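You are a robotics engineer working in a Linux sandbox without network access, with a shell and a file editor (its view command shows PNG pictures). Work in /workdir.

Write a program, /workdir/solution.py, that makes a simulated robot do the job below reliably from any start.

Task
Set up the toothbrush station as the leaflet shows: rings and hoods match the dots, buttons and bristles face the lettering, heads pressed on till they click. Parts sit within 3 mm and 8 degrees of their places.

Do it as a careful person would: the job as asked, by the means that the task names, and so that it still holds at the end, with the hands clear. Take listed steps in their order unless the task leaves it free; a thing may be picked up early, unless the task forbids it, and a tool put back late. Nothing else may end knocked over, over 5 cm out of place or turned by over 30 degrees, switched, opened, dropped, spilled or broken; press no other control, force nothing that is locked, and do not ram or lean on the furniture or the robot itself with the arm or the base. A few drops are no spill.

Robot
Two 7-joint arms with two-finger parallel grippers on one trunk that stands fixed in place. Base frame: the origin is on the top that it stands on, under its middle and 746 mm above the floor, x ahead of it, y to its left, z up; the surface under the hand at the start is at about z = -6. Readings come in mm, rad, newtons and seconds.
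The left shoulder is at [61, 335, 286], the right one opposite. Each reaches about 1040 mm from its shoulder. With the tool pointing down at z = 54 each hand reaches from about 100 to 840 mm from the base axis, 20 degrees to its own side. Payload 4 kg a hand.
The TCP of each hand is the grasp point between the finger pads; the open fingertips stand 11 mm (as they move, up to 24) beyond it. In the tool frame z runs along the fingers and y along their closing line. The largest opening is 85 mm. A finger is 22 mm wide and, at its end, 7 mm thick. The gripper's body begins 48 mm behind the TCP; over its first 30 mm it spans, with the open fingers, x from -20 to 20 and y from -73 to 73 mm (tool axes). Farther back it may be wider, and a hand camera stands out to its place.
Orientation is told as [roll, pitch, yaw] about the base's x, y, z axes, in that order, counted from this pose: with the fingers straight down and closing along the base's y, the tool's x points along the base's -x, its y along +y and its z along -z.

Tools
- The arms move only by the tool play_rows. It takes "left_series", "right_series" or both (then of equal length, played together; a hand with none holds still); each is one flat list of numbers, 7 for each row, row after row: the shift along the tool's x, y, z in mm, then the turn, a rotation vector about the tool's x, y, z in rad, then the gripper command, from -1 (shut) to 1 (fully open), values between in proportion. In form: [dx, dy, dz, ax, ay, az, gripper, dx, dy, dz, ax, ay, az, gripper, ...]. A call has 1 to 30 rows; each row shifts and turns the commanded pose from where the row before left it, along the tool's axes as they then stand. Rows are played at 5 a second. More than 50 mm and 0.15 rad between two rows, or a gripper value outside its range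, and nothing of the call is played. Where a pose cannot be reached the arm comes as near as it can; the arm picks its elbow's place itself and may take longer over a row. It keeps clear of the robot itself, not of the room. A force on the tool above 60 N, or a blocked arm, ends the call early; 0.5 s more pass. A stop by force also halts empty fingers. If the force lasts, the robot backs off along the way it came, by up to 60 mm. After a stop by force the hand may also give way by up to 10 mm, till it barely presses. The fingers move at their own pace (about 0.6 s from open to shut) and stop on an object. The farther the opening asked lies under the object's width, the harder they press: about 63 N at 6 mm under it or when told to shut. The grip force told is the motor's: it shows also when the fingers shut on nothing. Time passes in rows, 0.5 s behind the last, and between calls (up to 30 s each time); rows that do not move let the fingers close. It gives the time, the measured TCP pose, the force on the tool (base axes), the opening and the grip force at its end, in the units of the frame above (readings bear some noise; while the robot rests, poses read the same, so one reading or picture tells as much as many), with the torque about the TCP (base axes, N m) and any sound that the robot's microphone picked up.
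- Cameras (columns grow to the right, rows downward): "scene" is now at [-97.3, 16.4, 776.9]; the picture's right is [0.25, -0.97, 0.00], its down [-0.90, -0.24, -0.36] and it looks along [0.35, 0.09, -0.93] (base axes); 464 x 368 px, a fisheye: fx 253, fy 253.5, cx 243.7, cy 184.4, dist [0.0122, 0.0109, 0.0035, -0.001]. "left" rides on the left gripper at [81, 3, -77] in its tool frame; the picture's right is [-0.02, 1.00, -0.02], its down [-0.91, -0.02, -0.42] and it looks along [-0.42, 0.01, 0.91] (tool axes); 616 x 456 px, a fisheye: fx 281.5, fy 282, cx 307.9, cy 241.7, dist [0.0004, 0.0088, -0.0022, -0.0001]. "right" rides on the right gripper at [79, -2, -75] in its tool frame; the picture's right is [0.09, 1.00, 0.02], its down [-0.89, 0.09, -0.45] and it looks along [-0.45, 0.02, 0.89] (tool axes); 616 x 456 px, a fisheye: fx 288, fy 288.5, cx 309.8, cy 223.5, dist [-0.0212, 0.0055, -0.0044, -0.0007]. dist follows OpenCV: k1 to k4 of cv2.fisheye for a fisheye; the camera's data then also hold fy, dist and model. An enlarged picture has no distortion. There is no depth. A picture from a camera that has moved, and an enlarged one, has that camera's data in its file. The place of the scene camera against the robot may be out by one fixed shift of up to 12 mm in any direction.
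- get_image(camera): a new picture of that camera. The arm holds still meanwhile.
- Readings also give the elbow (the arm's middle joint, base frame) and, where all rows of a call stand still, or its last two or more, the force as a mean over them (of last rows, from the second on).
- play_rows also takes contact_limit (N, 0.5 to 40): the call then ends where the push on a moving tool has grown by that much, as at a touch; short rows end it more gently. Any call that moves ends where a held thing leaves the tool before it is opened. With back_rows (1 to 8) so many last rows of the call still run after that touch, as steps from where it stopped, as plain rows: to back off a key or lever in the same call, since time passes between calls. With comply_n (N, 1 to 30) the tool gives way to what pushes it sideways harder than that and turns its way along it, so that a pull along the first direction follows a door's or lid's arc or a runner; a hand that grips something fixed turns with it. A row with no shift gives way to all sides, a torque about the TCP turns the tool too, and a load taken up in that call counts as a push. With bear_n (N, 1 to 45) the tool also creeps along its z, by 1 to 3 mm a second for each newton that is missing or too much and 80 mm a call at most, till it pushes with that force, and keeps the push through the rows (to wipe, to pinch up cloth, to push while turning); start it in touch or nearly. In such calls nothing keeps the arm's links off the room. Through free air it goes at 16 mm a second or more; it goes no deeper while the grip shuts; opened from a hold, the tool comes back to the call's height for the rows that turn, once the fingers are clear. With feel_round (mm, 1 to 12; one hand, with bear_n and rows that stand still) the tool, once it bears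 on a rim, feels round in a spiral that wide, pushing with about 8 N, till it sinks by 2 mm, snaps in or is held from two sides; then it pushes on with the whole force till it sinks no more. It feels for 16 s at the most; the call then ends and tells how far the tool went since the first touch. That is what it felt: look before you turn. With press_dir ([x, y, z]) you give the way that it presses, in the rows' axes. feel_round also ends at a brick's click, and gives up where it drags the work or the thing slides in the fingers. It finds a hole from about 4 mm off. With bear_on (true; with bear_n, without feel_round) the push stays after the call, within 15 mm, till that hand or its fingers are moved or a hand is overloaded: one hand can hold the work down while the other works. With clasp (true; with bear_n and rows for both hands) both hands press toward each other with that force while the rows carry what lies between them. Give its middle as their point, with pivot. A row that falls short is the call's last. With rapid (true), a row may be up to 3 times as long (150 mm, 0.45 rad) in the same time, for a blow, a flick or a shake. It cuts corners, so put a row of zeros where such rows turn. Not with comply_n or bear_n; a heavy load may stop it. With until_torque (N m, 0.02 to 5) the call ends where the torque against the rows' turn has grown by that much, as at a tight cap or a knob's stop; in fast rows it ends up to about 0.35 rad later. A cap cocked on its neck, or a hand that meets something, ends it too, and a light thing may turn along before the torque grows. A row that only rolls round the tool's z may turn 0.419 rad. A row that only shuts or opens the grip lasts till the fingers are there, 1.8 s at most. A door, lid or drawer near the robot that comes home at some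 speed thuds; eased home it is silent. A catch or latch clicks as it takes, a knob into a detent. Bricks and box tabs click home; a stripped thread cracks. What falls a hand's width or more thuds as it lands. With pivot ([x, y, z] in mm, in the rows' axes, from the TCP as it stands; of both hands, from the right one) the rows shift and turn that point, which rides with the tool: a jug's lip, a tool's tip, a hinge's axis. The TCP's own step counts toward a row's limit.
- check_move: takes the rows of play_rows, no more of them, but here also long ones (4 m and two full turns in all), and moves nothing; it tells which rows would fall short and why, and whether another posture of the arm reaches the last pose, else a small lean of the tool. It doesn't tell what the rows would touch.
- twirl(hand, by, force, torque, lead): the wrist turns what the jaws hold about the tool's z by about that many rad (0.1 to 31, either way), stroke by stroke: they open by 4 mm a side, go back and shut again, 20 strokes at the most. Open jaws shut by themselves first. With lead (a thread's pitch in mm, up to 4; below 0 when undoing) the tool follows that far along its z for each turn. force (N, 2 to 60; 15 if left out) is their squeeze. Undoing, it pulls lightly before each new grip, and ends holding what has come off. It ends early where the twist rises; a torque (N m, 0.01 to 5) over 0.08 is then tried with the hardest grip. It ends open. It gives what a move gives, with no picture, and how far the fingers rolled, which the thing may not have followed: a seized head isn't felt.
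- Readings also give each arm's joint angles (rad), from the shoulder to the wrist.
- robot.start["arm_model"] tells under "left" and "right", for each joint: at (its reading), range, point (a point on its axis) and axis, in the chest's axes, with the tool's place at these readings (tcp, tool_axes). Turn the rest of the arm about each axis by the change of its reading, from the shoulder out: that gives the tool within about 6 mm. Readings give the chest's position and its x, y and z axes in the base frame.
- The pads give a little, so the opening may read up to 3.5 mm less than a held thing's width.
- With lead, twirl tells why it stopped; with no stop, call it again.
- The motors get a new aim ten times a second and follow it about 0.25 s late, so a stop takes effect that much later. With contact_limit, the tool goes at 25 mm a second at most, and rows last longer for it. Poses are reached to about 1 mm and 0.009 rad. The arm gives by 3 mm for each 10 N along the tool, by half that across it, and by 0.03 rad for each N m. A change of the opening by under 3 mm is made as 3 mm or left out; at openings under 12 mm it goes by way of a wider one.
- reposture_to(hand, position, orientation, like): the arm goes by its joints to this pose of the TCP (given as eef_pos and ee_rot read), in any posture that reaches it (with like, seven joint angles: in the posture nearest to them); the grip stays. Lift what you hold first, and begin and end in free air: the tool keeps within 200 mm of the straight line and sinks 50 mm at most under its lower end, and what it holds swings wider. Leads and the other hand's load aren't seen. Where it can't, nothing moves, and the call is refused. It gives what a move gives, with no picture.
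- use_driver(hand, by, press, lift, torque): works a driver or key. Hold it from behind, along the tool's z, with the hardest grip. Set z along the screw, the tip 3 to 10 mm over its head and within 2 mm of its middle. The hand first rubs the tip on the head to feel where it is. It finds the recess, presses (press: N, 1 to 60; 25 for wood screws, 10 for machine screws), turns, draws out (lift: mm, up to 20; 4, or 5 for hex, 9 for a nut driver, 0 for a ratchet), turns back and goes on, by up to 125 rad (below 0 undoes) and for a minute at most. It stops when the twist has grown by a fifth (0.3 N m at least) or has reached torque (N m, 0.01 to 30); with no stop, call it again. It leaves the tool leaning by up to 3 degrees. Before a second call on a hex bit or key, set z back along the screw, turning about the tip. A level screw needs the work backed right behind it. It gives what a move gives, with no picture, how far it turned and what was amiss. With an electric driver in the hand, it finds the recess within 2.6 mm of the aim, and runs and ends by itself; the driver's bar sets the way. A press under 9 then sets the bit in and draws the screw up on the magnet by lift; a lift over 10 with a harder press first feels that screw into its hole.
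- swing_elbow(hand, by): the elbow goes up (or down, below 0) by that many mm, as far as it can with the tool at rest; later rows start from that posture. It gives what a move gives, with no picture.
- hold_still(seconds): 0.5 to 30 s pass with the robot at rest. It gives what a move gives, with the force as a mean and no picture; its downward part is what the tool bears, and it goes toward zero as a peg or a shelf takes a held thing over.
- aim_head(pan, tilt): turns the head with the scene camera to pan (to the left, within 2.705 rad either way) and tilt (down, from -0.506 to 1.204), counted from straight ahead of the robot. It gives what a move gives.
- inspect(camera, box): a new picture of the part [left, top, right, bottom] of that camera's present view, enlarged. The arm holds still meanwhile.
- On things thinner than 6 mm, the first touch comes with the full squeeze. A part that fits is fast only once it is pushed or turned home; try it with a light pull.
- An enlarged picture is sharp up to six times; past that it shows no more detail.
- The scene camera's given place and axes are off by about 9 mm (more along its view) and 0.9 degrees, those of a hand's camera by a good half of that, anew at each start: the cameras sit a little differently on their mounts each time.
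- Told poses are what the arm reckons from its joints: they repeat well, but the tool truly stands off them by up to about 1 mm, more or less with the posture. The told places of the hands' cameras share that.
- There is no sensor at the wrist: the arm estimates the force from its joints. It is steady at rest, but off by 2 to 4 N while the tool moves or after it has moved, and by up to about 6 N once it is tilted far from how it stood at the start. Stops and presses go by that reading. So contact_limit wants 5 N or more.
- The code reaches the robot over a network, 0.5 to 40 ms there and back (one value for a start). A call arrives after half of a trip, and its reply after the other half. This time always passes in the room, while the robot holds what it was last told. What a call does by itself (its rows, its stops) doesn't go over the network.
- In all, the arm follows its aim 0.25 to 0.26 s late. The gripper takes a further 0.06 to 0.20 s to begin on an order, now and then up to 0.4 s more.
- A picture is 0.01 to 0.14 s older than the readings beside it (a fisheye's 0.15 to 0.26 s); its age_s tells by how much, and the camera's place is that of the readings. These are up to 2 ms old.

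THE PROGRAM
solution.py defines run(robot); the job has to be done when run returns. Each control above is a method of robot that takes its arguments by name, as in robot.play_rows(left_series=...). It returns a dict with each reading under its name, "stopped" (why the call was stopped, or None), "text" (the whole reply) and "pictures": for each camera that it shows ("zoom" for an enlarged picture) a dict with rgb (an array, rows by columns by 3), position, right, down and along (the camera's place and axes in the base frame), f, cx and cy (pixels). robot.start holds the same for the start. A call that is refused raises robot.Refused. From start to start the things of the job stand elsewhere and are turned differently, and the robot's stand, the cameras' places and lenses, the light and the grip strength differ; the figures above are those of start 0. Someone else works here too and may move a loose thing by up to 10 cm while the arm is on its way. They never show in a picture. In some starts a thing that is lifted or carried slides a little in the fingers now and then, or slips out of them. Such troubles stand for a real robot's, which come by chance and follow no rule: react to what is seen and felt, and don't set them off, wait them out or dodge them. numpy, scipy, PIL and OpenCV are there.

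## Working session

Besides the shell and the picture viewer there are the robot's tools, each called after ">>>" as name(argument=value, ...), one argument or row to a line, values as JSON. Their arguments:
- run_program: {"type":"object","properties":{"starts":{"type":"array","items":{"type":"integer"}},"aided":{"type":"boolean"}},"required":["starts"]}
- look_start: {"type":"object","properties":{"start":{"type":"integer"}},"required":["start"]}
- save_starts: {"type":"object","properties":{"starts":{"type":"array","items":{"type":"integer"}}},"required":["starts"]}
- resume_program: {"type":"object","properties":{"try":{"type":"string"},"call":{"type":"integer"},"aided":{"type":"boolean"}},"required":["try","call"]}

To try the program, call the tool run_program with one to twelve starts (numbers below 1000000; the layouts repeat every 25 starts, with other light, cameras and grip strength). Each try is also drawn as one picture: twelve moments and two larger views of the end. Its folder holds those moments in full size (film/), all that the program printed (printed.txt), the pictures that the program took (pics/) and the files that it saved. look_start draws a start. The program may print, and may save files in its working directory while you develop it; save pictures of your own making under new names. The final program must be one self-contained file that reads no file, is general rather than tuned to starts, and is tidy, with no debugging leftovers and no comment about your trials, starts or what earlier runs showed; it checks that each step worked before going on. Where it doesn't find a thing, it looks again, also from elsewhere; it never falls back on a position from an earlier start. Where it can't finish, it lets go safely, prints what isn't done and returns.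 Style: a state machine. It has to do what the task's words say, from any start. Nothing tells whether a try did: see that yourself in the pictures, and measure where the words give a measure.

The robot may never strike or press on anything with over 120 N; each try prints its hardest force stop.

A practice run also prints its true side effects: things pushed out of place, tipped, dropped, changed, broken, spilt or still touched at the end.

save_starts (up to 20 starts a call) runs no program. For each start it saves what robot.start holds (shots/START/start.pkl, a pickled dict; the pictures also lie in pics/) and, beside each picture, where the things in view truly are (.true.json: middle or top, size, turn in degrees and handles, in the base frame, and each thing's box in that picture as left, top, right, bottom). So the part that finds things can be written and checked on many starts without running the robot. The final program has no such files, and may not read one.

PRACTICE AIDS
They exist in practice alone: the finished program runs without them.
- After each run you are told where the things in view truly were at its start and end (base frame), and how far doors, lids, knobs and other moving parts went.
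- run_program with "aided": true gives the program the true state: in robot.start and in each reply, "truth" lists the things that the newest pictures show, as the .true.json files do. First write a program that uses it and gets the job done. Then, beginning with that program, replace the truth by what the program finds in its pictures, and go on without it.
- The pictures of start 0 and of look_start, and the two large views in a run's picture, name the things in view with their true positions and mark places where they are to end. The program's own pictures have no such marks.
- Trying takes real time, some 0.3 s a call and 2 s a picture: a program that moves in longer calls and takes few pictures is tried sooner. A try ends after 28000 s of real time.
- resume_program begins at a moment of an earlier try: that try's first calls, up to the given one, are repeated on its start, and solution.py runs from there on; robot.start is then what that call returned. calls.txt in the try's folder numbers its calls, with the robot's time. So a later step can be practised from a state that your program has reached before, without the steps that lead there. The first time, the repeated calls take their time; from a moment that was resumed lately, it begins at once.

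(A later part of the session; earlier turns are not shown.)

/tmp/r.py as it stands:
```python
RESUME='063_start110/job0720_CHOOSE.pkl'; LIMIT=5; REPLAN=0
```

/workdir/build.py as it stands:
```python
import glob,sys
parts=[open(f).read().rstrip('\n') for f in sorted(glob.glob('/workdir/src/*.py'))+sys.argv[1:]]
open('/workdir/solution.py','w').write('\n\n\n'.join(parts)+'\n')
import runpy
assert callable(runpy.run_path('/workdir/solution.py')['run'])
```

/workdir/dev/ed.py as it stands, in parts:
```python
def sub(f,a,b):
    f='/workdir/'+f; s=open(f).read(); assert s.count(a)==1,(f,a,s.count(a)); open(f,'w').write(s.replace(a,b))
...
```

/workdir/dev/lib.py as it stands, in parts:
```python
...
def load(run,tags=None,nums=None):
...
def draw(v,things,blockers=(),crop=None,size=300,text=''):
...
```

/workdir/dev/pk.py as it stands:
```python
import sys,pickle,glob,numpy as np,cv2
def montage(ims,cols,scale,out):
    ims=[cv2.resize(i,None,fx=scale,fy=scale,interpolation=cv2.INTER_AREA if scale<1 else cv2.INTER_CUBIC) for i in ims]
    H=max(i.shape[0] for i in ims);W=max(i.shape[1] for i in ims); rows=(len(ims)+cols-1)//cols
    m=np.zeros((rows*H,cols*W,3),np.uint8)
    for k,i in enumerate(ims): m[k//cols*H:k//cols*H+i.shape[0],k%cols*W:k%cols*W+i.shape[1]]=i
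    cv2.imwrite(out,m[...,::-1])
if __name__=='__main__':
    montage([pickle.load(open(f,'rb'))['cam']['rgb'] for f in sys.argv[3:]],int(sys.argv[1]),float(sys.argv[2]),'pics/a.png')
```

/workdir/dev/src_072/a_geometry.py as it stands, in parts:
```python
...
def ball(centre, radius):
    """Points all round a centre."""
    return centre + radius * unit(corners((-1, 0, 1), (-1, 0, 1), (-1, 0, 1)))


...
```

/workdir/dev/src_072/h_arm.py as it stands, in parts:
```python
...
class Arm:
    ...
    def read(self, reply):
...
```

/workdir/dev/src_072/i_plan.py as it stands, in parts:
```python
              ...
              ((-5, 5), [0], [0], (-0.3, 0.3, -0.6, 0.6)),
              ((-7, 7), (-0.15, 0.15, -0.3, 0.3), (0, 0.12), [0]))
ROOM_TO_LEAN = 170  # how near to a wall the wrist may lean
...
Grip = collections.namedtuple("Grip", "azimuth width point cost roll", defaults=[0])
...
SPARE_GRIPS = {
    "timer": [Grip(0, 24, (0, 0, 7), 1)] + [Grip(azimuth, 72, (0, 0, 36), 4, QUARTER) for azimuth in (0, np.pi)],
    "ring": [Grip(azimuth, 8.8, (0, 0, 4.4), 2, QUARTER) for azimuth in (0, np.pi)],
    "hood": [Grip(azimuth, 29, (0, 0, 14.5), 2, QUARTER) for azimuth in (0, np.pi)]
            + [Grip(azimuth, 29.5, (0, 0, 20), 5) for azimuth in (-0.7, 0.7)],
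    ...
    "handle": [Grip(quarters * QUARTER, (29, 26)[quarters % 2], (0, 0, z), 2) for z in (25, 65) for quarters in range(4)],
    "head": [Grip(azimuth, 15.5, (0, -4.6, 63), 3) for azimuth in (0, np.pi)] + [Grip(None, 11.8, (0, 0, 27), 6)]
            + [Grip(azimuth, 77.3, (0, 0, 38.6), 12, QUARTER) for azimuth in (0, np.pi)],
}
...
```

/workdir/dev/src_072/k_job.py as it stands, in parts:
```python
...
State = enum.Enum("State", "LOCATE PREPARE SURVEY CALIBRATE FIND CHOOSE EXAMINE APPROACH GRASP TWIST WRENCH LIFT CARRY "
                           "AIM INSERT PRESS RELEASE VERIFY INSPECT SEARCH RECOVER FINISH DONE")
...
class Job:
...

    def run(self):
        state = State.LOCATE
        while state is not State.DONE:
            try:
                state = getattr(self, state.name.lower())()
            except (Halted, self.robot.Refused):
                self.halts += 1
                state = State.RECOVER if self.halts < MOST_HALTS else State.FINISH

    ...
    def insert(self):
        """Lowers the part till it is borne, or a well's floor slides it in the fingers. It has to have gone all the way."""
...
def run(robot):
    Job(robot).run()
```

```bash
cd /workdir && cat res.sh; cat dev/ed.py; python - <<'EOF'
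import re
p='/workdir/src/i_plan.py'; s=open(p).read()
s=s.replace("""              ((-7, 7), (-0.15, 0.15, -0.3, 0.3), (0, 0.12), [0]))""","""              ((-7, 7), (-0.15, 0.15, -0.3, 0.3), (0, 0.12), [0]),
              ((-5, 0, 5), (-0.25, 0.25), (-0.12, 0, 0.12), (-0.4, 0.4)))""")
s=s.replace("""for azimuth in (0, np.pi)] + [Grip(None, 11.8, (0, 0, 27), 6)]
""","""for azimuth in (0, np.pi)]
            + [Grip(None, 11.8, (0, 0, 27), 6), Grip(None, 16, (0, 0, 9), 9)]
""")
open(p,'w').write(s)
EOF
diff -r src dev/src_072; grep -v '^     err' runs/072_start220/log.txt | grep -B14 -A6 'grasp -> SEARCH' | cut -c1-220
```

```text
#!/bin/bash
# res.sh RUN CALL [number of CHOOSE states to run]
cd /workdir; f=$(ls runs/$1/job$(printf %04d $2)_*.pkl | head -1); echo "RESUME='${f#runs/}'; LIMIT=${3:-999}; REPLAN=${4:-0}" > /tmp/r.py; cat /tmp/r.py
python build.py /tmp/r.py dev/resume.py dev/hook.py; rm -f log.txt
def sub(f,a,b):
    f='/workdir/'+f; s=open(f).read(); assert s.count(a)==1,(f,a,s.count(a)); open(f,'w').write(s.replace(a,b))
def between(f,a,b,new):
    f='/workdir/'+f; s=open(f).read(); i=s.index(a); j=s.index(b,i) if b else len(s); open(f,'w').write(s[:i]+new+s[j:])
diff -r src/i_plan.py dev/src_072/i_plan.py
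10,11c10
<               ((-7, 7), (-0.15, 0.15, -0.3, 0.3), (0, 0.12), [0]),
<               ((-5, 0, 5), (-0.25, 0.25), (-0.12, 0, 0.12), (-0.4, 0.4)))
---
>               ((-7, 7), (-0.15, 0.15, -0.3, 0.3), (0, 0.12), [0]))
36,37c35
<     "head": [Grip(azimuth, 15.5, (0, -4.6, 63), 3) for azimuth in (0, np.pi)]
<             + [Grip(None, 11.8, (0, 0, 27), 6), Grip(None, 16, (0, 0, 9), 9)]
---
>     "head": [Grip(azimuth, 15.5, (0, -4.6, 63), 3) for azimuth in (0, np.pi)] + [Grip(None, 11.8, (0, 0, 27), 6)]
== #761 yellow hood  right cost 9.0 tilt 0.00 0.00 w 22.4 36 grasp [ 0.    0.   30.02] (399.3 -284.1 5.3 | 100.4° lean 0.0°) cpu 0.2
>> APPROACH #761
   #762 1148.3 play 2  r [324.9, -19.9, 330.1] [0.002, -0.242, -1.491] F [1.1, -0.7, -2.2] Tz -0.01 o 36.0 0.1 q [0.6, 0.4, -0.6, 1.3, 0.3, 1.7, 0.5]   
   #763 1154.7 repo 0  r [399.4, -284.6, 329.8] [-0.004, 0.004, 1.75] F [-1.5, 0.3, 0.7] Tz 0.12 o 36.0 0.0 q [0.2, 0.1, 0.1, 1.7, -0.0, 1.4, -1.5]   
   #764 1156.7 play 7  r [399.0, -284.0, 124.0] [-0.002, 0.005, 1.752] F [0.4, -0.9, 1.9] Tz -0.02 o 36.0 0.1 q [0.1, 0.4, -0.0, 2.1, 0.0, 0.7, -1.5]   
   look #765 APPROACH hood
 * track yellow hood True [ 2.13  0.63 -0.02] 0.7° [0.79 0.72] 
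   #766 1158.3 play 5  r [401.3, -283.6, 65.3] [-0.002, -0.004, 1.761] F [-0.5, 0.6, 1.2] Tz 0.05 o 36.0 0.1 q [0.1, 0.5, -0.0, 2.2, -0.0, 0.5, -1.5]   
   look #767 APPROACH hood
 * track yellow hood True [ 0.    0.03 -0.03] 0.1° [0.94 0.78] 
>> GRASP #767
   #768 1159.2 play 1  r [401.4, -283.6, 65.5] [-0.002, -0.003, 1.77] F [0.2, -0.1, 1.5] Tz -0.03 o 36.0 0.0 q [0.1, 0.5, -0.0, 2.2, -0.0, 0.5, -1.5]   
   #769 1161.1 play 6 {'contact_limit': 8} r [400.4, -283.9, 41.5] [0.0, -0.003, 1.77] F [-0.5, -1.4, 3.0] Tz 0.18 o 36.0 0.5 q [0.1, 0.6, -0.0, 2.2, -0.0, 0.4, -1.5] stopped in row 6 (right hand): the force on the tool 
   #770 1162.0 play 2  r [401.8, -283.7, 65.7] [-0.003, -0.003, 1.77] F [-0.4, -0.8, -2.1] Tz 0.01 o 36.0 0.2 q [0.1, 0.5, 0.0, 2.2, -0.0, 0.5, -1.5]   
!! grasp -> SEARCH #770 yellow hood ['yellow hood']
>> SEARCH #770
   #771 1163.8 play 6  r [400.8, -284.0, 330.1] [-0.005, -0.004, 1.77] F [-0.5, -0.1, -0.3] Tz 0.13 o 36.0 0.1 q [0.1, 0.1, 0.0, 1.7, -0.0, 1.4, -1.5]   
   #772 1170.3 play 30  r [338.2, -248.7, 329.8] [-0.035, 0.078, -1.009] F [0.4, -1.5, 1.1] Tz -0.01 o 85.2 0.0 q [0.1, 0.0, -0.1, 1.8, -0.1, 1.4, 1.9]   
   #773 1172.2 play 7  r [329.6, -244.6, 283.3] [0.002, 0.103, -0.543] F [0.7, -0.5, 1.6] Tz 0.01 o 85.2 0.0 q [0.1, 0.0, -0.1, 1.9, -0.1, 1.3, 2.4]   
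   look #774 SEARCH hood
   #775 1173.0 play 1  r [329.6, -244.5, 330.4] [0.003, 0.099, -0.543] F [-0.4, 0.8, -0.8] Tz 0.03 o 85.2 0.1 q [0.1, -0.0, -0.1, 1.8, -0.1, 1.4, 2.4]   
--
== #786 yellow hood  right cost 9.0 tilt 0.00 0.00 w 22.4 36 grasp [ 0.    0.   30.02] (399.9 -283.2 5.3 | 101.2° lean 0.0°) cpu 0.2
>> APPROACH #786
   #787 1198.7 play 30  r [400.0, -283.3, 123.2] [0.005, 0.003, -1.377] F [-0.8, -1.8, -1.8] Tz 0.0 o 36.0 0.1 q [-0.5, 0.5, -0.8, 2.1, 0.5, 0.8, 1.1]   
   look #788 APPROACH hood
 * track yellow hood True [-0.9  -0.14 -0.01] 1.3° [0.83 0.78] 
   #789 1200.3 play 5  r [398.4, -283.6, 65.3] [0.001, 0.004, -1.356] F [1.5, -1.4, 0.2] Tz -0.05 o 36.0 0.0 q [-0.3, 0.6, -0.7, 2.2, 0.7, 0.6, 1.0]   
   look #790 APPROACH hood
 * track yellow hood True [ 0.02 -0.03 -0.02] 0.1° [0.94 0.88] 
>> GRASP #790
   #791 1201.2 play 1  r [399.6, -283.8, 65.4] [0.002, 0.003, -1.372] F [-0.1, -0.9, -0.5] Tz 0.1 o 36.0 0.0 q [-0.3, 0.6, -0.7, 2.2, 0.7, 0.6, 1.0]   
   #792 1203.0 play 6 {'contact_limit': 8} r [398.3, -283.5, 35.1] [0.0, 0.003, -1.372] F [1.0, -1.4, 1.9] Tz 0.03 o 36.0 0.1 q [-0.3, 0.7, -0.6, 2.2, 0.8, 0.5, 0.9]   
   #793 1208.5 play 1  r [399.1, -283.7, 34.9] [0.0, 0.003, -1.372] F [-0.6, -1.3, 2.3] Tz 0.05 o 25.5 25.2 q [-0.3, 0.7, -0.6, 2.2, 0.8, 0.5, 0.9]   
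   #794 1209.4 play 1  r [399.1, -283.6, 34.8] [0.0, 0.003, -1.372] F [-0.1, -1.2, 2.1] Tz 0.06 o 36.0 0.0 q [-0.3, 0.7, -0.6, 2.2, 0.8, 0.5, 0.9]   
   #795 1210.6 play 3  r [399.3, -283.9, 65.8] [0.002, 0.003, -1.372] F [1.6, 0.0, -1.7] Tz -0.11 o 36.0 0.2 q [-0.3, 0.6, -0.7, 2.2, 0.7, 0.6, 1.0]   
!! grasp -> SEARCH #795 yellow hood ['yellow hood']
>> SEARCH #795
   #796 1212.3 play 6  r [399.1, -283.4, 329.9] [0.003, 0.0, -1.37] F [-0.7, -0.3, -1.2] Tz -0.02 o 36.0 0.0 q [-0.8, 0.2, -1.1, 1.7, 0.2, 1.4, 1.5]   
   #797 1215.7 repo 0  r [326.7, -245.2, 329.9] [0.002, 0.098, -0.544] F [1.1, -0.9, -0.1] Tz 0.09 o 36.5 0.0 q [-0.0, -0.0, -0.2, 1.8, -0.1, 1.4, 2.4]   
   #798 1216.9 play 3  r [327.4, -245.1, 283.3] [0.002, 0.098, -0.547] F [-0.5, -1.5, 0.4] Tz 0.0 o 85.2 0.0 q [-0.0, 0.0, -0.2, 1.9, -0.1, 1.3, 2.4]   
   look #799 SEARCH hood
   #800 1217.7 play 1  r [327.1, -245.5, 330.1] [0.003, 0.096, -0.547] F [1.4, 0.3, -0.3] Tz -0.08 o 85.2 0.0 q [-0.0, -0.0, -0.2, 1.8, -0.1, 1.4, 2.4]   
```

```bash
cd /workdir && grep -v '^     err' runs/072_start220/log.txt | grep -A45 'SEARCH #795' | tail -28| cut -c1-220; grep '#769' runs/072_start220/log.txt | cut -c150-500; grep -v '^     err' runs/*_start120/log.txt | grep -B5 'grasp -> SEARCH' | cut -c1-330; cd dev; cat > t90.py <<'EOF'
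from lib import *
V=load('072_start220',nums=[765,767,774,788,790,799])
ims=[draw(v,[],crop=ball(np.array([399,-283,20.]),70),size=400) for v in V]
cv2.imwrite('/workdir/pics/a.png',np.vstack([np.hstack(ims[:3]),np.hstack(ims[3:])])[...,::-1])
EOF
python t90.py
```

```text
>> CHOOSE #811
== #811 yellow hood  right cost 9.3 tilt 0.00 0.00 w 19.3 33 grasp [-0.    0.   30.14] (400.2 -283.8 5.2 | 102.3° lean 0.0°) cpu 0.2
>> APPROACH #811
   #812 1240.7 play 17  r [400.6, -283.9, 123.5] [0.001, 0.0, -2.929] F [-0.5, 0.1, -0.1] Tz 0.02 o 32.8 0.1 q [-0.2, 0.4, -0.4, 2.1, 0.2, 0.7, -0.2]   
   look #813 APPROACH hood
 * track yellow hood True [ 0.67  0.53 -0.01] 1.4° [0.86 0.76] 
   #814 1242.3 play 5  r [401.1, -282.7, 65.6] [0.002, 0.003, -2.903] F [0.9, 0.2, 1.5] Tz 0.1 o 32.8 0.0 q [-0.1, 0.5, -0.3, 2.2, 0.3, 0.5, -0.2]   
   look #815 APPROACH hood
 * track yellow hood True [-0.03 -0.   -0.04] -0.0° [0.92 0.78] 
>> GRASP #815
   #816 1243.2 play 1  r [401.2, -282.7, 65.7] [0.002, 0.004, -2.932] F [0.0, 0.2, 0.7] Tz -0.04 o 32.8 0.1 q [-0.1, 0.5, -0.3, 2.2, 0.3, 0.5, -0.3]   
   #817 1245.1 play 7 {'contact_limit': 8} r [401.0, -282.9, 34.9] [0.002, 0.002, -2.932] F [2.8, 0.0, 1.2] Tz 0.18 o 32.8 0.1 q [-0.0, 0.6, -0.2, 2.2, 0.4, 0.4, -0.3]   
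   #818 1246.1 play 1  r [400.9, -282.9, 34.9] [0.002, 0.002, -2.932] F [2.8, 0.1, 1.4] Tz 0.17 o 18.8 17.6 q [-0.0, 0.6, -0.2, 2.2, 0.4, 0.4, -0.3]   
>> LIFT #818
   #819 1247.4 play 4  r [401.5, -282.9, 65.6] [0.002, 0.004, -2.932] F [0.0, -0.8, -2.2] Tz 0.08 o 18.8 17.0 q [-0.1, 0.5, -0.3, 2.2, 0.3, 0.5, -0.2]   
>> CARRY #819
   #821 1252.0 play 18  r [321.0, 26.4, 276.7] [-0.004, -0.002, -3.056] F [0.2, 0.2, -1.0] Tz 0.05 o 18.8 17.6 q [0.7, 0.4, -0.4, 1.5, 0.1, 1.3, -1.0]   
>> AIM #821
   #822 1253.1 play 3  r [320.9, 26.4, 270.9] [-0.005, 0.0, -3.056] F [0.2, -0.3, 1.3] Tz 0.0 o 18.8 17.3 q [0.7, 0.4, -0.4, 1.5, 0.1, 1.2, -1.0]   
   look #823 AIM hood
   look #824 AIM hood
 * aim yellow hood foot [ 0.92 -1.09  0.85] rot [-0.34 -1.18 -0.21] [0.77 0.35]  goal [0.69 1.37 0.04]
>> INSERT #824
   #825 1254.3 play 1  r [320.5, 26.3, 271.0] [-0.004, 0.018, -3.065] F [0.3, -0.4, -0.4] Tz 0.1 o 18.8 17.1 q [0.7, 0.4, -0.4, 1.6, 0.2, 1.2, -1.0]   
   #826 1257.0 play 11 {'contact_limit': 8} r [320.1, 27.0, 228.5] [-0.004, 0.016, -3.065] F [-1.1, -1.1, 0.9] Tz 0.1 o 18.8 16.9 q [0.7, 0.4, -0.4, 1.6, 0.2, 1.1, -1.0] stopped in row 11 (right hand): the force on the t
 * insert yellow hood [0.38 0.88 1.51] RELEASE clicks 0
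>> RELEASE #826
   #827 1257.9 play 1  r [320.1, 27.0, 228.4] [-0.002, 0.016, -3.065] F [-1.0, -1.2, 0.5] Tz 0.11 o 27.2 0.1 q [0.7, 0.4, -0.4, 1.6, 0.2, 1.1, -1.0]   
 -0.0, 0.4, -1.5] stopped in row 6 (right hand): the force on the tool changed by as much as was asked; the commanded pose now lies on the row's line, as far along as the tool got ["stopped in row 6 (right hand): the force on the tool changed by as much as was asked; the commanded pose now lies on the row's line, as far along as the tool got"] 
 * track yellow hood True [-0.   -0.    0.05] 0.0° [0.93 0.73] 
>> GRASP #786
   #787 1181.9 play 1  r [401.1, -283.4, 66.2] [0.0, 0.0, 1.766] F [-1.7, 1.8, -0.5] Tz -0.12 o 36.8 0.1 q [0.1, 0.5, -0.0, 2.2, 0.0, 0.5, -1.5]   
   #788 1183.8 play 6 {'contact_limit': 8} r [401.5, -283.1, 42.1] [0.002, 0.0, 1.766] F [-1.2, 0.8, 1.8] Tz -0.05 o 36.8 0.0 q [0.1, 0.6, 0.0, 2.2, -0.0, 0.4, -1.5] stopped in row 6 (right hand): the force on the tool changed by as much as was asked; the commanded pose now lies on the row's line, as far along as the tool got ["
   #789 1185.0 play 3  r [401.0, -283.3, 66.5] [0.0, 0.0, 1.766] F [-0.6, 0.5, -0.9] Tz -0.28 o 36.8 0.1 q [0.1, 0.5, 0.0, 2.2, -0.0, 0.5, -1.5]   
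!! grasp -> SEARCH #789 yellow hood ['yellow hood']
--
 * track yellow hood True [-0.01  0.04  0.08] 0.1° [0.91 0.88] 
>> GRASP #810
   #811 1231.9 play 1  r [400.3, -283.7, 66.3] [0.0, 0.002, -1.383] F [-1.1, 1.3, -0.9] Tz -0.06 o 36.0 0.0 q [0.1, 0.5, -0.0, 2.2, 0.0, 0.5, 1.6]   
   #812 1233.8 play 6 {'contact_limit': 8} r [399.5, -283.8, 41.4] [-0.002, 0.002, -1.383] F [-0.3, 1.6, -1.7] Tz -0.18 o 36.0 0.0 q [0.1, 0.6, -0.0, 2.2, 0.0, 0.4, 1.6] stopped in row 6 (right hand): the force on the tool changed by as much as was asked; the commanded pose now lies on the row's line, as far along as the tool go
   #813 1235.0 play 3  r [400.5, -283.3, 66.4] [0.0, 0.002, -1.383] F [-1.6, 0.8, -0.8] Tz -0.3 o 36.0 0.0 q [0.1, 0.5, -0.0, 2.2, 0.0, 0.5, 1.6]   
!! grasp -> SEARCH #813 yellow hood ['yellow hood']
```

View /workdir/pics/a.png

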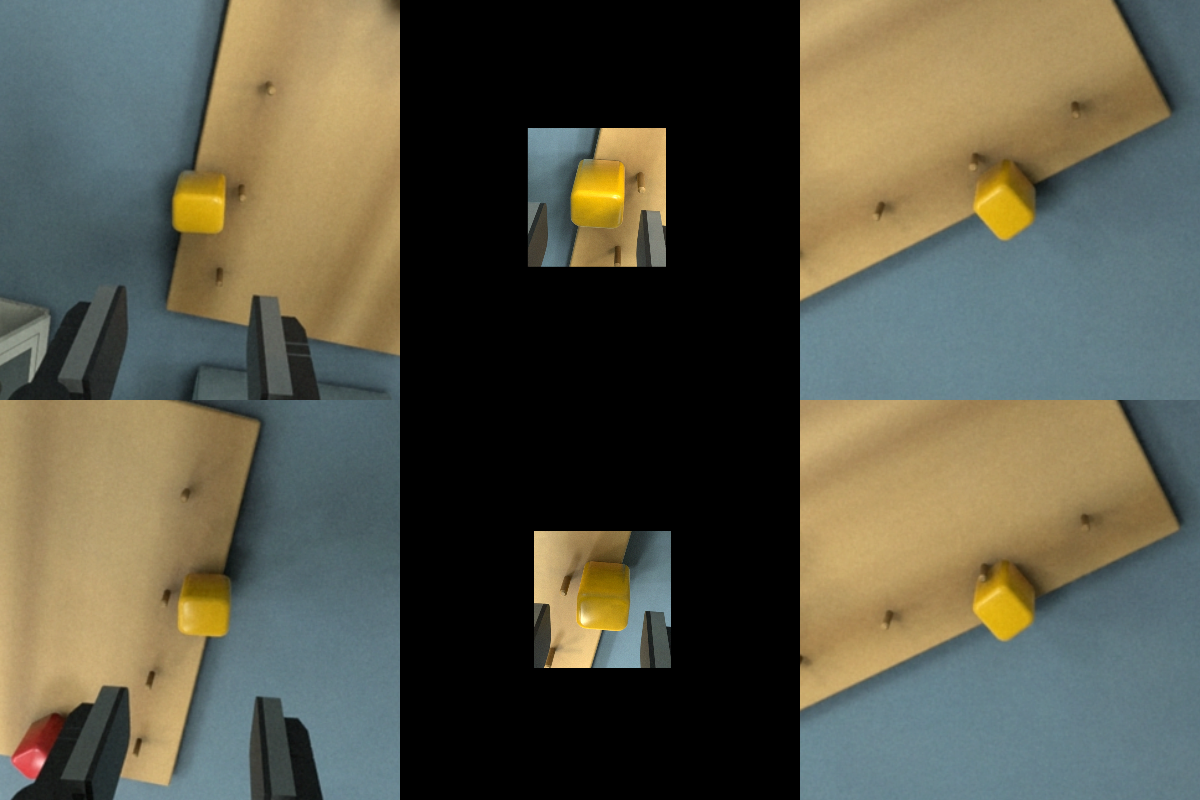

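```bash
cd /workdir && cat dev/resume.py && ls runs/072_start217/job0765* && ./res.sh 072_start217 765 8
```

```text
def run(robot):
    j=load_job(robot,RESUME); state=State[RESUME.split('_')[-1][:-4]]; n=0
    if state is State.APPROACH and REPLAN: state=State.CHOOSE; j.shifts[j.move.part]-=j.seat is None
    while state is not State.DONE:
        n+=state is State.CHOOSE
        if n>LIMIT: break
        try: state=getattr(j,state.name.lower())()
        except (Halted,robot.Refused):
            j.halts+=1; state=State.RECOVER if j.halts<MOST_HALTS else State.FINISH
runs/072_start217/job0765_CHOOSE.pkl
runs/072_start217/job0765_SEARCH.pkl
RESUME='072_start217/job0765_CHOOSE.pkl'; LIMIT=8; REPLAN=0
```

>>> resume_program(
  try="072_start217",
  call=765,
)

```text
start 217: the program ran to its end; ended at 1481 s after 167 calls; force stops 0; side effects: the hand isn't clear of tb hood0; picture: runs/073_start217/film.png
truly, at the start (base frame, mm): toothbrush handle middle [261.0, 379.0, 79.0], turned -75.0 degrees; red ring middle [135.0, -391.0, -1.0], turned -36.0 degrees; red hood middle [154.0, -264.0, 9.0], turned 48.0 degrees; toothbrush handle middle [248.0, 327.0, 79.0], turned 174.0 degrees; yellow ring middle [406.0, -191.0, -1.0], turned -137.0 degrees; yellow hood middle [199.0, -101.0, 9.0], turned 90.0 degrees; toothbrush handle middle [235.0, 274.0, 79.0], turned 154.0 degrees; green ring middle [364.0, -239.0, 9.0], turned 140.0 degrees; green hood middle [225.0, -29.0, 9.0], turned -76.0 degrees; toothbrush handle middle [222.0, 222.0, 80.0], turned -136.0 degrees; blue ring middle [58.0, -188.0, -1.0], turned -133.0 degrees; blue hood middle [407.0, -379.0, 9.0], turned -68.0 degrees; rinsing beaker middle [448.0, 448.0, 33.0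], turned 85.0 degrees; rinsing beaker middle [565.0, 320.0, 33.0], turned -128.0 degrees; floss tray middle [511.0, -358.0, 12.0], turned 35.0 degrees; sand timer middle [406.0, 365.0, 30.0], turned 96.0 degrees
truly, at the end (base frame, mm): toothbrush handle middle [371.0, -60.0, 85.0], turned -100.0 degrees; red hood middle [389.0, 83.0, 204.0], turned -99.0 degrees; toothbrush handle middle [393.0, 83.0, 85.0], turned -99.0 degrees; yellow ring middle [385.0, 35.0, 135.0], turned -146.0 degrees; yellow hood middle [380.0, 35.0, 204.0], turned 81.0 degrees; toothbrush handle middle [385.0, 35.0, 85.0], turned -99.0 degrees; green ring middle [377.0, -13.0, 135.0], turned 146.0 degrees; green hood middle [373.0, -12.0, 204.0], turned -99.0 degrees; toothbrush handle middle [377.0, -13.0, 85.0], turned -99.0 degrees; blue ring middle [371.0, -60.0, 135.0], turned 66.0 degrees; blue hood middle [367.0, -59.0, 204.0], turned 81.0 degrees; rinsing beaker middle [377.0, 144.0, 45.0], turned 46.0 degrees; rinsing beaker middle [334.0, -114.0, 45.0], turned 178.0 degrees; floss tray middle [325.0, 50.0, 23.0], turned -99.0 degrees; sand timer middle [308.0, -47.0, 42.0], turned 41.0 degrees; brush head middle [369.0, -60.0, 177.0], turned -99.0 degrees
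```

```bash
cd /workdir && grep -E '^(==|!!| \* (press|inspect))' runs/073_start217/log.txt | cut -c1-200; cat rep.py
```

```text
== #765 head DETOUR !! left cost 61.1 tilt 0.27 0.51 w 22.7 35 grasp [-2.69 22.89 17.56] (442.2 -28.8 0.4 | -87.8° lean 46.6°) cpu 31.0
!! grasp -> SEARCH #777 head ['head']
!! found head (429.9 -24.0 3.2 | -170.7° lean 94.2°)  
== #793 head DETOUR !! right cost 25.7 tilt 0.07 0.07 w 11.1 25 grasp [ -0.   -22.86  60.27] (429.9 -24.0 3.2 | -170.7° lean 94.2°) cpu 19.9
== #811 head  right cost 13.8 tilt 0.84 0.80 w 11.1 25 grasp [ -0.   -21.3   69.39] (508.9 -426.9 3.2 | 150.1° lean 94.1°) cpu 0.1
 * press head [-0.27 -0.38  1.15] RELEASE clicks 1
 * inspect head OK [-1.54 -0.53  0.  ] 0.8° lean 0.0° [0.9  0.89] 
== #850 blue hood  right cost 8.9 tilt 0.00 0.00 w 21.8 36 grasp [ 0.    0.   29.54] (407.7 -378.4 -5.2 | 111.5° lean 0.0°) cpu 0.2
== #870 green hood  right cost 8.2 tilt 0.00 0.00 w 21.8 36 grasp [ 0.    0.   29.54] (225.7 -28.4 -5.2 | 104.7° lean 0.0°) cpu 0.3
== #890 yellow hood  left cost 8.6 tilt 0.00 0.00 w 21.8 36 grasp [ 0.    0.   29.54] (199.5 -100.5 -5.2 | 89.9° lean 0.0°) cpu 0.2
== #911 red hood  right cost 13.6 tilt 0.50 0.50 w 21.8 36 grasp [ 6.28  0.   27.94] (153.8 -264.0 -5.1 | 49.1° lean 0.0°) cpu 0.1
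import sys,re,glob
for d in sorted(glob.glob('/workdir/runs/%s*'%sys.argv[1])):
    print('##',d[14:]); out=[]
    for l in open(d+'/log.txt'):
        l=l.rstrip()
        if '!!' not in l and not l.startswith('wall') and 'REFUSED' not in l and 'Error' not in l: continue
        l=re.sub(r'(\d)\.\d*',r'\1',l.replace('!! ','').replace(' !!','')); l=re.sub(r' +',' ',l)
        l=re.sub(r"EXC (\w+) (#\d+) Halted \['FORCED DROP (.*)'\]",r'DROP\2\3',l)
        l=re.sub(r"EXC (\w+) (#\d+) Halted .*left the tool.*",r'SLIP \1\2',l)
        l=re.sub(r"EXC (\w+) (#\d+) Halted .*out of reach.*?\(row \d+: ([^;]*);.*",r'REACH \1\2 \3',l)
        l=re.sub(r' TRUTH-err \[ ?-?[01] -?[01] -?[01] ?\] \S+ tilt',' t',l).replace('TRUTH-err','ERR')
        l=re.sub(r'== (#\d+) (.*) DETOUR (\w)\w+ cost (\d+).*',r'DET\1 \2 \3\4',l)
        l=re.sub(r'(\w+) -> (\w+) (#\d+).*',r'\1>\2\3',l).replace('° lean ','/').replace('°','')
        l=re.sub(r'\* inspect (.*) BAD (\[.*?\] \S+) .*',r'BAD \1\2',l)
        if l.startswith('recover>SEARCH'): continue
        k=re.sub(r'#\d+','',l)
        if out and out[-1][0]==k: out[-1][2]+=1
        elif 'missing' in l and any(o[0]==k for o in out) or '>SURVEY' in l and any('>SURVEY' in o[0] for o in out[-3:]): pass
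        else: out.append([k,l.strip(),1])
    s='; '.join(l[:130]+('x%d'%n)*(n>1) for k,l,n in out)
    print(re.sub(r'; (DROP|SLIP)',r'\n\1',s)[:int(sys.argv[2]) if len(sys.argv)>2 else 2500])
```

```bash
cd /workdir && python - <<'EOF'
import sys; sys.path.insert(0,'dev')
from ed import *
sub('src/k_job.py','''    def run(self):
        state = State.LOCATE
''','''    def run(self):
        """A state that is cut short, by the robot or by pictures that allow no fit, leads to RECOVER."""
        state = State.LOCATE
''')
sub('src/k_job.py','''            except (Halted, self.robot.Refused):
                self.halts += 1''','''            except (Halted, self.robot.Refused, ValueError, cv2.error):
                self.halts += 1''')
import numpy as np; print(issubclass(np.linalg.LinAlgError,ValueError))
EOF
python build.py; rm -f log.txt; cp -r src dev/src_074; wc solution.py; head -30 solution.py; grep -n -E "open\(|pickle|print\(|truth|time\." solution.py; awk 'length>135' solution.py | wc -l
```

```text
True
  2594  16185 133896 solution.py
"""Sets up the toothbrush station: timer and tray, beakers, handles, rings, heads, hoods.

Lengths are in mm, angles in rad, poses are 4x4 matrices in the base frame. A part's own frame
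has its origin in the middle of its foot, z up and its front (button, bristles) toward -y.
"""
import collections
import contextlib
import copy
import enum
import functools
import itertools

import cv2
import numpy as np
from scipy.optimize import least_squares
from scipy.spatial import ConvexHull
from scipy.spatial.transform import Rotation

# ---------------------------------------------------------------- geometry

X, Y, Z = np.eye(3)
QUARTER = np.pi / 2


def turn(vector):
    """The pose that turns by a rotation vector."""
    pose = np.eye(4)
    pose[:3, :3] = cv2.Rodrigues(np.array(vector, float))[0]
    return pose

2587:            print("Not in place:", ", ".join(undone) or "any part (no station seen)")
2589:            print("The toothbrush station is set up.")
1
```

>>> run_program(
  starts=[221,222,223,224,300,301],
)

```text
start 221: the program ran to its end; ended at 1304 s after 868 calls; force stops 0; side effects: none; picture: runs/074_start221/film.png
truly, at the start (base frame, mm): toothbrush handle middle [342.0, 485.0, 83.0], turned 177.0 degrees; red ring middle [240.0, -484.0, -2.0], turned -29.0 degrees; red hood middle [111.0, -111.0, 9.0], turned 5.0 degrees; toothbrush handle middle [334.0, 427.0, 87.0], turned 137.0 degrees; yellow ring middle [434.0, -33.0, -2.0], turned 25.0 degrees; yellow hood middle [180.0, -442.0, 9.0], turned 88.0 degrees; toothbrush handle middle [327.0, 370.0, 83.0], turned 114.0 degrees; green ring middle [320.0, -431.0, -2.0], turned -127.0 degrees; green hood middle [93.0, -189.0, 9.0], turned 138.0 degrees; toothbrush handle middle [319.0, 312.0, 83.0], turned -66.0 degrees; blue ring middle [414.0, -81.0, -2.0], turned 47.0 degrees; blue hood middle [183.0, -11.0, 9.0], turned 16.0 degrees; rinsing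 beaker middle [426.0, 382.0, 34.0], turned 119.0 degrees; rinsing beaker middle [628.0, 266.0, 34.0], turned -171.0 degrees; floss tray middle [420.0, -294.0, 11.0], turned -69.0 degrees; sand timer middle [376.0, 274.0, 31.0], turned -24.0 degrees
truly, at the end (base frame, mm): toothbrush handle middle [319.0, -56.0, 90.0], turned -104.0 degrees; red ring middle [358.0, 94.0, 143.0], turned 128.0 degrees; red hood middle [354.0, 94.0, 217.0], turned -104.0 degrees; toothbrush handle middle [358.0, 94.0, 90.0], turned -105.0 degrees; yellow ring middle [345.0, 43.0, 143.0], turned -3.0 degrees; yellow hood middle [341.0, 46.0, 217.0], turned -105.0 degrees; toothbrush handle middle [345.0, 44.0, 90.0], turned -104.0 degrees; green ring middle [332.0, -7.0, 143.0], turned -66.0 degrees; green hood middle [326.0, -5.0, 217.0], turned -104.0 degrees; toothbrush handle middle [331.0, -7.0, 90.0], turned -105.0 degrees; blue ring middle [319.0, -56.0, 143.0], turned 64.0 degrees; blue hood middle [315.0, -55.0, 217.0], turned 75.0 degrees; rinsing beaker middle [275.0, -108.0, 47.0], turned 45.0 degrees; rinsing beaker middle [346.0, 161.0, 47.0], turned 55.0 degrees; floss tray middle [281.0, 67.0, 24.0], turned 75.0 degrees; sand timer middle [254.0, -37.0, 43.0], turned -83.0 degrees
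The toothbrush station is set up.

start 222: the program ran to its end; ended at 1689 s after 1029 calls; force stops 0; side effects: none; picture: runs/074_start222/film.png
truly, at the start (base frame, mm): toothbrush handle middle [180.0, 648.0, 82.0], turned -137.0 degrees; red ring middle [166.0, -74.0, 8.0], turned -158.0 degrees; red hood middle [132.0, 65.0, 8.0], turned 84.0 degrees; toothbrush handle middle [217.0, 605.0, 82.0], turned 28.0 degrees; yellow ring middle [383.0, -240.0, -2.0], turned -168.0 degrees; yellow hood middle [430.0, -216.0, 8.0], turned 161.0 degrees; toothbrush handle middle [255.0, 561.0, 82.0], turned -108.0 degrees; green ring middle [604.0, -94.0, -2.0], turned 65.0 degrees; green hood middle [116.0, 221.0, 8.0], turned 135.0 degrees; toothbrush handle middle [292.0, 517.0, 82.0], turned 103.0 degrees; blue ring middle [420.0, 48.0, -2.0], turned -49.0 degrees; blue hood middle [380.0, 96.0, 8.0], turned -31.0 degrees; rinsing beaker middle [13.0, 648.0, 34.0], turned 137.0 degrees; rinsing beaker middle [-1.0, 523.0, 34.0], turned -128.0 degrees; floss tray middle [399.0, -69.0, 11.0], turned -104.0 degrees; sand timer middle [114.0, 268.0, 30.0], turned 173.0 degrees
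truly, at the end (base frame, mm): toothbrush handle middle [290.0, 298.0, 88.0], turned -84.0 degrees; red ring middle [289.0, 298.0, 141.0], turned -129.0 degrees; red hood middle [286.0, 297.0, 214.0], turned 96.0 degrees; toothbrush handle middle [296.0, 247.0, 88.0], turned -84.0 degrees; yellow ring middle [296.0, 246.0, 141.0], turned 124.0 degrees; yellow hood middle [291.0, 247.0, 214.0], turned 96.0 degrees; toothbrush handle middle [307.0, 146.0, 88.0], turned -84.0 degrees; green ring middle [301.0, 197.0, 141.0], turned 97.0 degrees; green hood middle [296.0, 195.0, 214.0], turned -84.0 degrees; toothbrush handle middle [302.0, 197.0, 88.0], turned -84.0 degrees; blue ring middle [307.0, 146.0, 141.0], turned -74.0 degrees; blue hood middle [303.0, 145.0, 215.0], turned -84.0 degrees; rinsing beaker middle [285.0, 82.0, 46.0], turned -21.0 degrees; rinsing beaker middle [257.0, 356.0, 46.0], turned 133.0 degrees; floss tray middle [229.0, 244.0, 23.0], turned 96.0 degrees; sand timer middle [240.0, 141.0, 43.0], turned -91.0 degrees
The toothbrush station is set up.

start 223: the program ran to its end; ended at 1489 s after 971 calls; force stops 0; side effects: none; picture: runs/074_start223/film.png
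truly, at the start (base frame, mm): toothbrush handle middle [846.0, 253.0, 80.0], turned -21.0 degrees; red hood middle [372.0, 184.0, 10.0], turned 121.0 degrees; toothbrush handle middle [792.0, 246.0, 82.0], turned -25.0 degrees; yellow ring middle [479.0, 210.0, 0.0], turned -115.0 degrees; yellow hood middle [159.0, -110.0, 10.0], turned 65.0 degrees; toothbrush handle middle [737.0, 240.0, 80.0], turned -51.0 degrees; green ring middle [252.0, 298.0, 0.0], turned -172.0 degrees; green hood middle [265.0, 225.0, 10.0], turned -144.0 degrees; toothbrush handle middle [683.0, 234.0, 80.0], turned 1.0 degrees; blue ring middle [125.0, 112.0, 10.0], turned 74.0 degrees; blue hood middle [70.0, 130.0, 10.0], turned 30.0 degrees; rinsing beaker middle [668.0, -21.0, 34.0], turned 113.0 degrees; rinsing beaker middle [786.0, 125.0, 34.0], turned 56.0 degrees; floss tray middle [240.0, -99.0, 12.0], turned 103.0 degrees; sand timer middle [847.0, -4.0, 31.0], turned 109.0 degrees; brush head middle [293.0, 23.0, 44.0], turned 161.0 degrees
truly, at the end (base frame, mm): toothbrush handle middle [598.0, 62.0, 86.0], turned -179.0 degrees; red ring middle [598.0, 62.0, 137.0], turned 131.0 degrees; red hood middle [599.0, 66.0, 207.0], turned -178.0 degrees; toothbrush handle middle [549.0, 60.0, 86.0], turned -177.0 degrees; yellow ring middle [549.0, 60.0, 137.0], turned -131.0 degrees; yellow hood middle [550.0, 64.0, 207.0], turned 2.0 degrees; toothbrush handle middle [451.0, 57.0, 86.0], turned -178.0 degrees; green ring middle [501.0, 59.0, 137.0], turned -137.0 degrees; green hood middle [500.0, 63.0, 207.0], turned -178.0 degrees; toothbrush handle middle [501.0, 59.0, 86.0], turned -178.0 degrees; blue ring middle [451.0, 57.0, 137.0], turned 120.0 degrees;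 blue hood middle [451.0, 62.0, 207.0], turned 2.0 degrees; rinsing beaker middle [393.0, 82.0, 45.0], turned 116.0 degrees; rinsing beaker middle [658.0, 90.0, 45.0], turned 40.0 degrees; floss tray middle [552.0, 124.0, 24.0], turned -178.0 degrees; sand timer middle [453.0, 120.0, 42.0], turned 36.0 degrees
The toothbrush station is set up.

start 224: the program ran to its end; ended at 1184 s after 832 calls; force stops 0; side effects: none; picture: runs/074_start224/film.png
truly, at the start (base frame, mm): toothbrush handle middle [301.0, 488.0, 79.0], turned -130.0 degrees; red ring middle [536.0, -280.0, -2.0], turned 44.0 degrees; red hood middle [261.0, -370.0, 8.0], turned 19.0 degrees; toothbrush handle middle [296.0, 436.0, 74.0], turned 79.0 degrees; yellow ring middle [198.0, 60.0, -2.0], turned 34.0 degrees; yellow hood middle [214.0, -264.0, 18.0], turned -177.0 degrees; toothbrush handle middle [290.0, 385.0, 74.0], turned -80.0 degrees; green ring middle [141.0, 76.0, -2.0], turned -60.0 degrees; green hood middle [213.0, -397.0, 8.0], turned -37.0 degrees; toothbrush handle middle [285.0, 333.0, 74.0], turned 6.0 degrees; blue ring middle [458.0, -179.0, -2.0], turned 84.0 degrees; blue hood middle [167.0, -169.0, 8.0], turned 82.0 degrees; rinsing beaker middle [455.0, 312.0, 31.0], turned 18.0 degrees; rinsing beaker middle [506.0, 433.0, 31.0], turned 158.0 degrees; floss tray middle [391.0, -275.0, 10.0], turned 156.0 degrees; sand timer middle [238.0, 177.0, 28.0], turned 49.0 degrees
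truly, at the end (base frame, mm): toothbrush handle middle [365.0, 16.0, 80.0], turned -109.0 degrees; red ring middle [397.0, 103.0, 128.0], turned 96.0 degrees; red hood middle [393.0, 105.0, 194.0], turned -109.0 degrees; toothbrush handle middle [381.0, 60.0, 80.0], turned -109.0 degrees; yellow ring middle [381.0, 60.0, 128.0], turned -2.0 degrees; yellow hood middle [377.0, 60.0, 194.0], turned 70.0 degrees; toothbrush handle middle [397.0, 103.0, 80.0], turned -109.0 degrees; green ring middle [366.0, 16.0, 128.0], turned -80.0 degrees; green hood middle [362.0, 17.0, 194.0], turned -109.0 degrees; toothbrush handle middle [350.0, -27.0, 80.0], turned -109.0 degrees; blue ring middle [350.0, -27.0, 128.0], turned 176.0 degrees; blue hood middle [346.0, -26.0, 194.0], turned -110.0 degrees; rinsing beaker middle [308.0, -70.0, 42.0], turned -47.0 degrees; rinsing beaker middle [391.0, 165.0, 42.0], turned 125.0 degrees; floss tray middle [326.0, 86.0, 21.0], turned -109.0 degrees; sand timer middle [295.0, -5.0, 39.0], turned 45.0 degrees
The toothbrush station is set up.

start 300: the program ran to its end; ended at 1338 s after 884 calls; force stops 0; side effects: none; picture: runs/074_start300/film.png
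truly, at the start (base frame, mm): toothbrush handle middle [209.0, 358.0, 83.0], turned -160.0 degrees; red ring middle [340.0, -335.0, 9.0], turned -38.0 degrees; red hood middle [236.0, -459.0, 9.0], turned 20.0 degrees; toothbrush handle middle [197.0, 301.0, 83.0], turned -134.0 degrees; yellow ring middle [325.0, -243.0, -1.0], turned -124.0 degrees; yellow hood middle [392.0, -116.0, 9.0], turned -3.0 degrees; toothbrush handle middle [185.0, 245.0, 83.0], turned 80.0 degrees; green ring middle [553.0, -370.0, -1.0], turned 92.0 degrees; green hood middle [377.0, -485.0, 19.0], turned 141.0 degrees; toothbrush handle middle [173.0, 189.0, 83.0], turned 46.0 degrees; blue ring middle [174.0, -69.0, -1.0], turned -101.0 degrees; blue hood middle [148.0, -384.0, 9.0], turned 66.0 degrees; rinsing beaker middle [390.0, 494.0, 35.0], turned 147.0 degrees; rinsing beaker middle [364.0, 268.0, 35.0], turned -56.0 degrees; floss tray middle [20.0, -139.0, 12.0], turned 104.0 degrees; sand timer middle [437.0, 9.0, 31.0], turned -126.0 degrees
truly, at the end (base frame, mm): toothbrush handle middle [325.0, 14.0, 90.0], turned -93.0 degrees; red ring middle [327.0, 66.0, 143.0], turned -11.0 degrees; red hood middle [323.0, 67.0, 216.0], turned 87.0 degrees; toothbrush handle middle [328.0, 66.0, 90.0], turned -95.0 degrees; yellow ring middle [325.0, 14.0, 143.0], turned 5.0 degrees; yellow hood middle [321.0, 15.0, 216.0], turned 87.0 degrees; toothbrush handle middle [323.0, -38.0, 90.0], turned -94.0 degrees; green ring middle [323.0, -37.0, 143.0], turned 151.0 degrees; green hood middle [318.0, -36.0, 216.0], turned -93.0 degrees; toothbrush handle middle [320.0, -89.0, 90.0], turned -94.0 degrees; blue ring middle [320.0, -89.0, 143.0], turned -103.0 degrees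; blue hood middle [315.0, -89.0, 216.0], turned -93.0 degrees; rinsing beaker middle [303.0, 128.0, 47.0], turned 84.0 degrees; rinsing beaker middle [288.0, -149.0, 47.0], turned -104.0 degrees; floss tray middle [258.0, 24.0, 24.0], turned 87.0 degrees; sand timer middle [253.0, -82.0, 44.0], turned -113.0 degrees
The toothbrush station is set up.

start 301: the program ran to its end; ended at 1144 s after 731 calls; force stops 0; side effects: none; picture: runs/074_start301/film.png
truly, at the start (base frame, mm): toothbrush handle middle [320.0, 260.0, 85.0], turned 82.0 degrees; red ring middle [362.0, -560.0, 2.0], turned -165.0 degrees; red hood middle [388.0, -364.0, 12.0], turned 164.0 degrees; toothbrush handle middle [312.0, 204.0, 85.0], turned 28.0 degrees; yellow hood middle [151.0, -524.0, 23.0], turned -131.0 degrees; toothbrush handle middle [305.0, 148.0, 85.0], turned -5.0 degrees; green hood middle [389.0, -228.0, 12.0], turned -145.0 degrees; toothbrush handle middle [297.0, 92.0, 85.0], turned 82.0 degrees; blue ring middle [394.0, -425.0, 2.0], turned -150.0 degrees; blue hood middle [199.0, -358.0, 12.0], turned 49.0 degrees; rinsing beaker middle [437.0, 271.0, 37.0], turned -148.0 degrees; rinsing beaker middle [390.0, 73.0, 37.0], turned -105.0 degrees; floss tray middle [409.0, -485.0, 15.0], turned -158.0 degrees; sand timer middle [411.0, 176.0, 34.0], turned -159.0 degrees; brush head middle [277.0, -417.0, 47.0], turned -78.0 degrees; brush head middle [270.0, -446.0, 47.0], turned -102.0 degrees
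truly, at the end (base frame, mm): toothbrush handle middle [317.0, -84.0, 91.0], turned -99.0 degrees; red ring middle [317.0, -84.0, 143.0], turned -85.0 degrees; red hood middle [312.0, -83.0, 214.0], turned 82.0 degrees; toothbrush handle middle [309.0, -134.0, 91.0], turned -99.0 degrees; yellow ring middle [308.0, -134.0, 143.0], turned 46.0 degrees; yellow hood middle [305.0, -132.0, 214.0], turned -99.0 degrees; toothbrush handle middle [294.0, -233.0, 91.0], turned -98.0 degrees; green ring middle [300.0, -184.0, 143.0], turned 153.0 degrees; green hood middle [297.0, -183.0, 214.0], turned -98.0 degrees; toothbrush handle middle [300.0, -184.0, 91.0], turned -99.0 degrees; blue ring middle [293.0, -233.0, 143.0], turned -98.0 degrees; blue hood middle [290.0, -233.0, 214.0], turned 81.0 degrees; rinsing beaker middle [297.0, -22.0, 49.0], turned 174.0 degrees; rinsing beaker middle [257.0, -289.0, 49.0], turned -84.0 degrees; floss tray middle [245.0, -120.0, 27.0], turned -98.0 degrees; sand timer middle [230.0, -220.0, 46.0], turned 177.0 degrees
The toothbrush station is set up.
```

```bash
cd /workdir; ls runs/074_start221 runs/074_start221/film; head -c 600 runs/074_start221/calls.txt; cat calls.sh; cat mont.py
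```

```text
runs/074_start221:
calls.txt
film
film.png
pics
printed.txt
solution.py

runs/074_start221/film:
00_0s.png
01_42s.png
02_90s.png
03_138s.png
04_227s.png
05_326s.png
06_406s.png
07_569s.png
08_803s.png
09_995s.png
10_1163s.png
11_1304s.png
1 1.1 s aim_head
2 1.1 s get_image
3 1.1 s inspect
4 1.2 s inspect
5 1.2 s inspect
6 1.2 s inspect
7 1.2 s inspect
8 1.3 s inspect
9 2.4 s play_rows
10 4.9 s play_rows
11 5.6 s play_rows
12 8.6 s play_rows
13 9.3 s play_rows
14 15.5 s reposture_to
15 16.2 s play_rows
16 28.7 s reposture_to
17 29.5 s play_rows
18 30.2 s play_rows
19 33.4 s reposture_to
20 34.3 s play_rows
21 34.3 s inspect
22 34.3 s inspect
23 34.3 s inspect
24 34.4 s inspect
25 34.4 s inspect
26 35.1 s play_rows
27 35.8 s play_rows
28 42.4 s reposture_to
29 43.3 s play_rows
30 43.3 s inspect
31 43.4 s inspect
32 43.4 s inspect#!/bin/bash
# calls.sh RUN FROM TO
awk -v a=$2 -v b=$3 '{ if (match($0,/#[0-9]+/)) n=substr($0,RSTART+1,RLENGTH-1)+0; if (n>=a && n<=b) print }' /workdir/runs/$1/log.txt | grep -v '^     err' | grep -v '^ =' | cut -c1-${4:-200}
import sys
from PIL import Image
def mont(out, cols, files, scale=1.0):
    ims=[Image.open(f).convert('RGB') for f in files]
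    ims=[i.resize((int(i.width*scale),int(i.height*scale)),Image.LANCZOS) for i in ims]
    W=max(i.width for i in ims);H=max(i.height for i in ims)
    rows=(len(ims)+cols-1)//cols
    m=Image.new('RGB',(W*cols,H*rows))
    for k,i in enumerate(ims): m.paste(i,(W*(k%cols),H*(k//cols)))
    m.save(out)
if __name__=='__main__':
    mont(sys.argv[1],int(sys.argv[2]),sys.argv[4:],float(sys.argv[3]))
```

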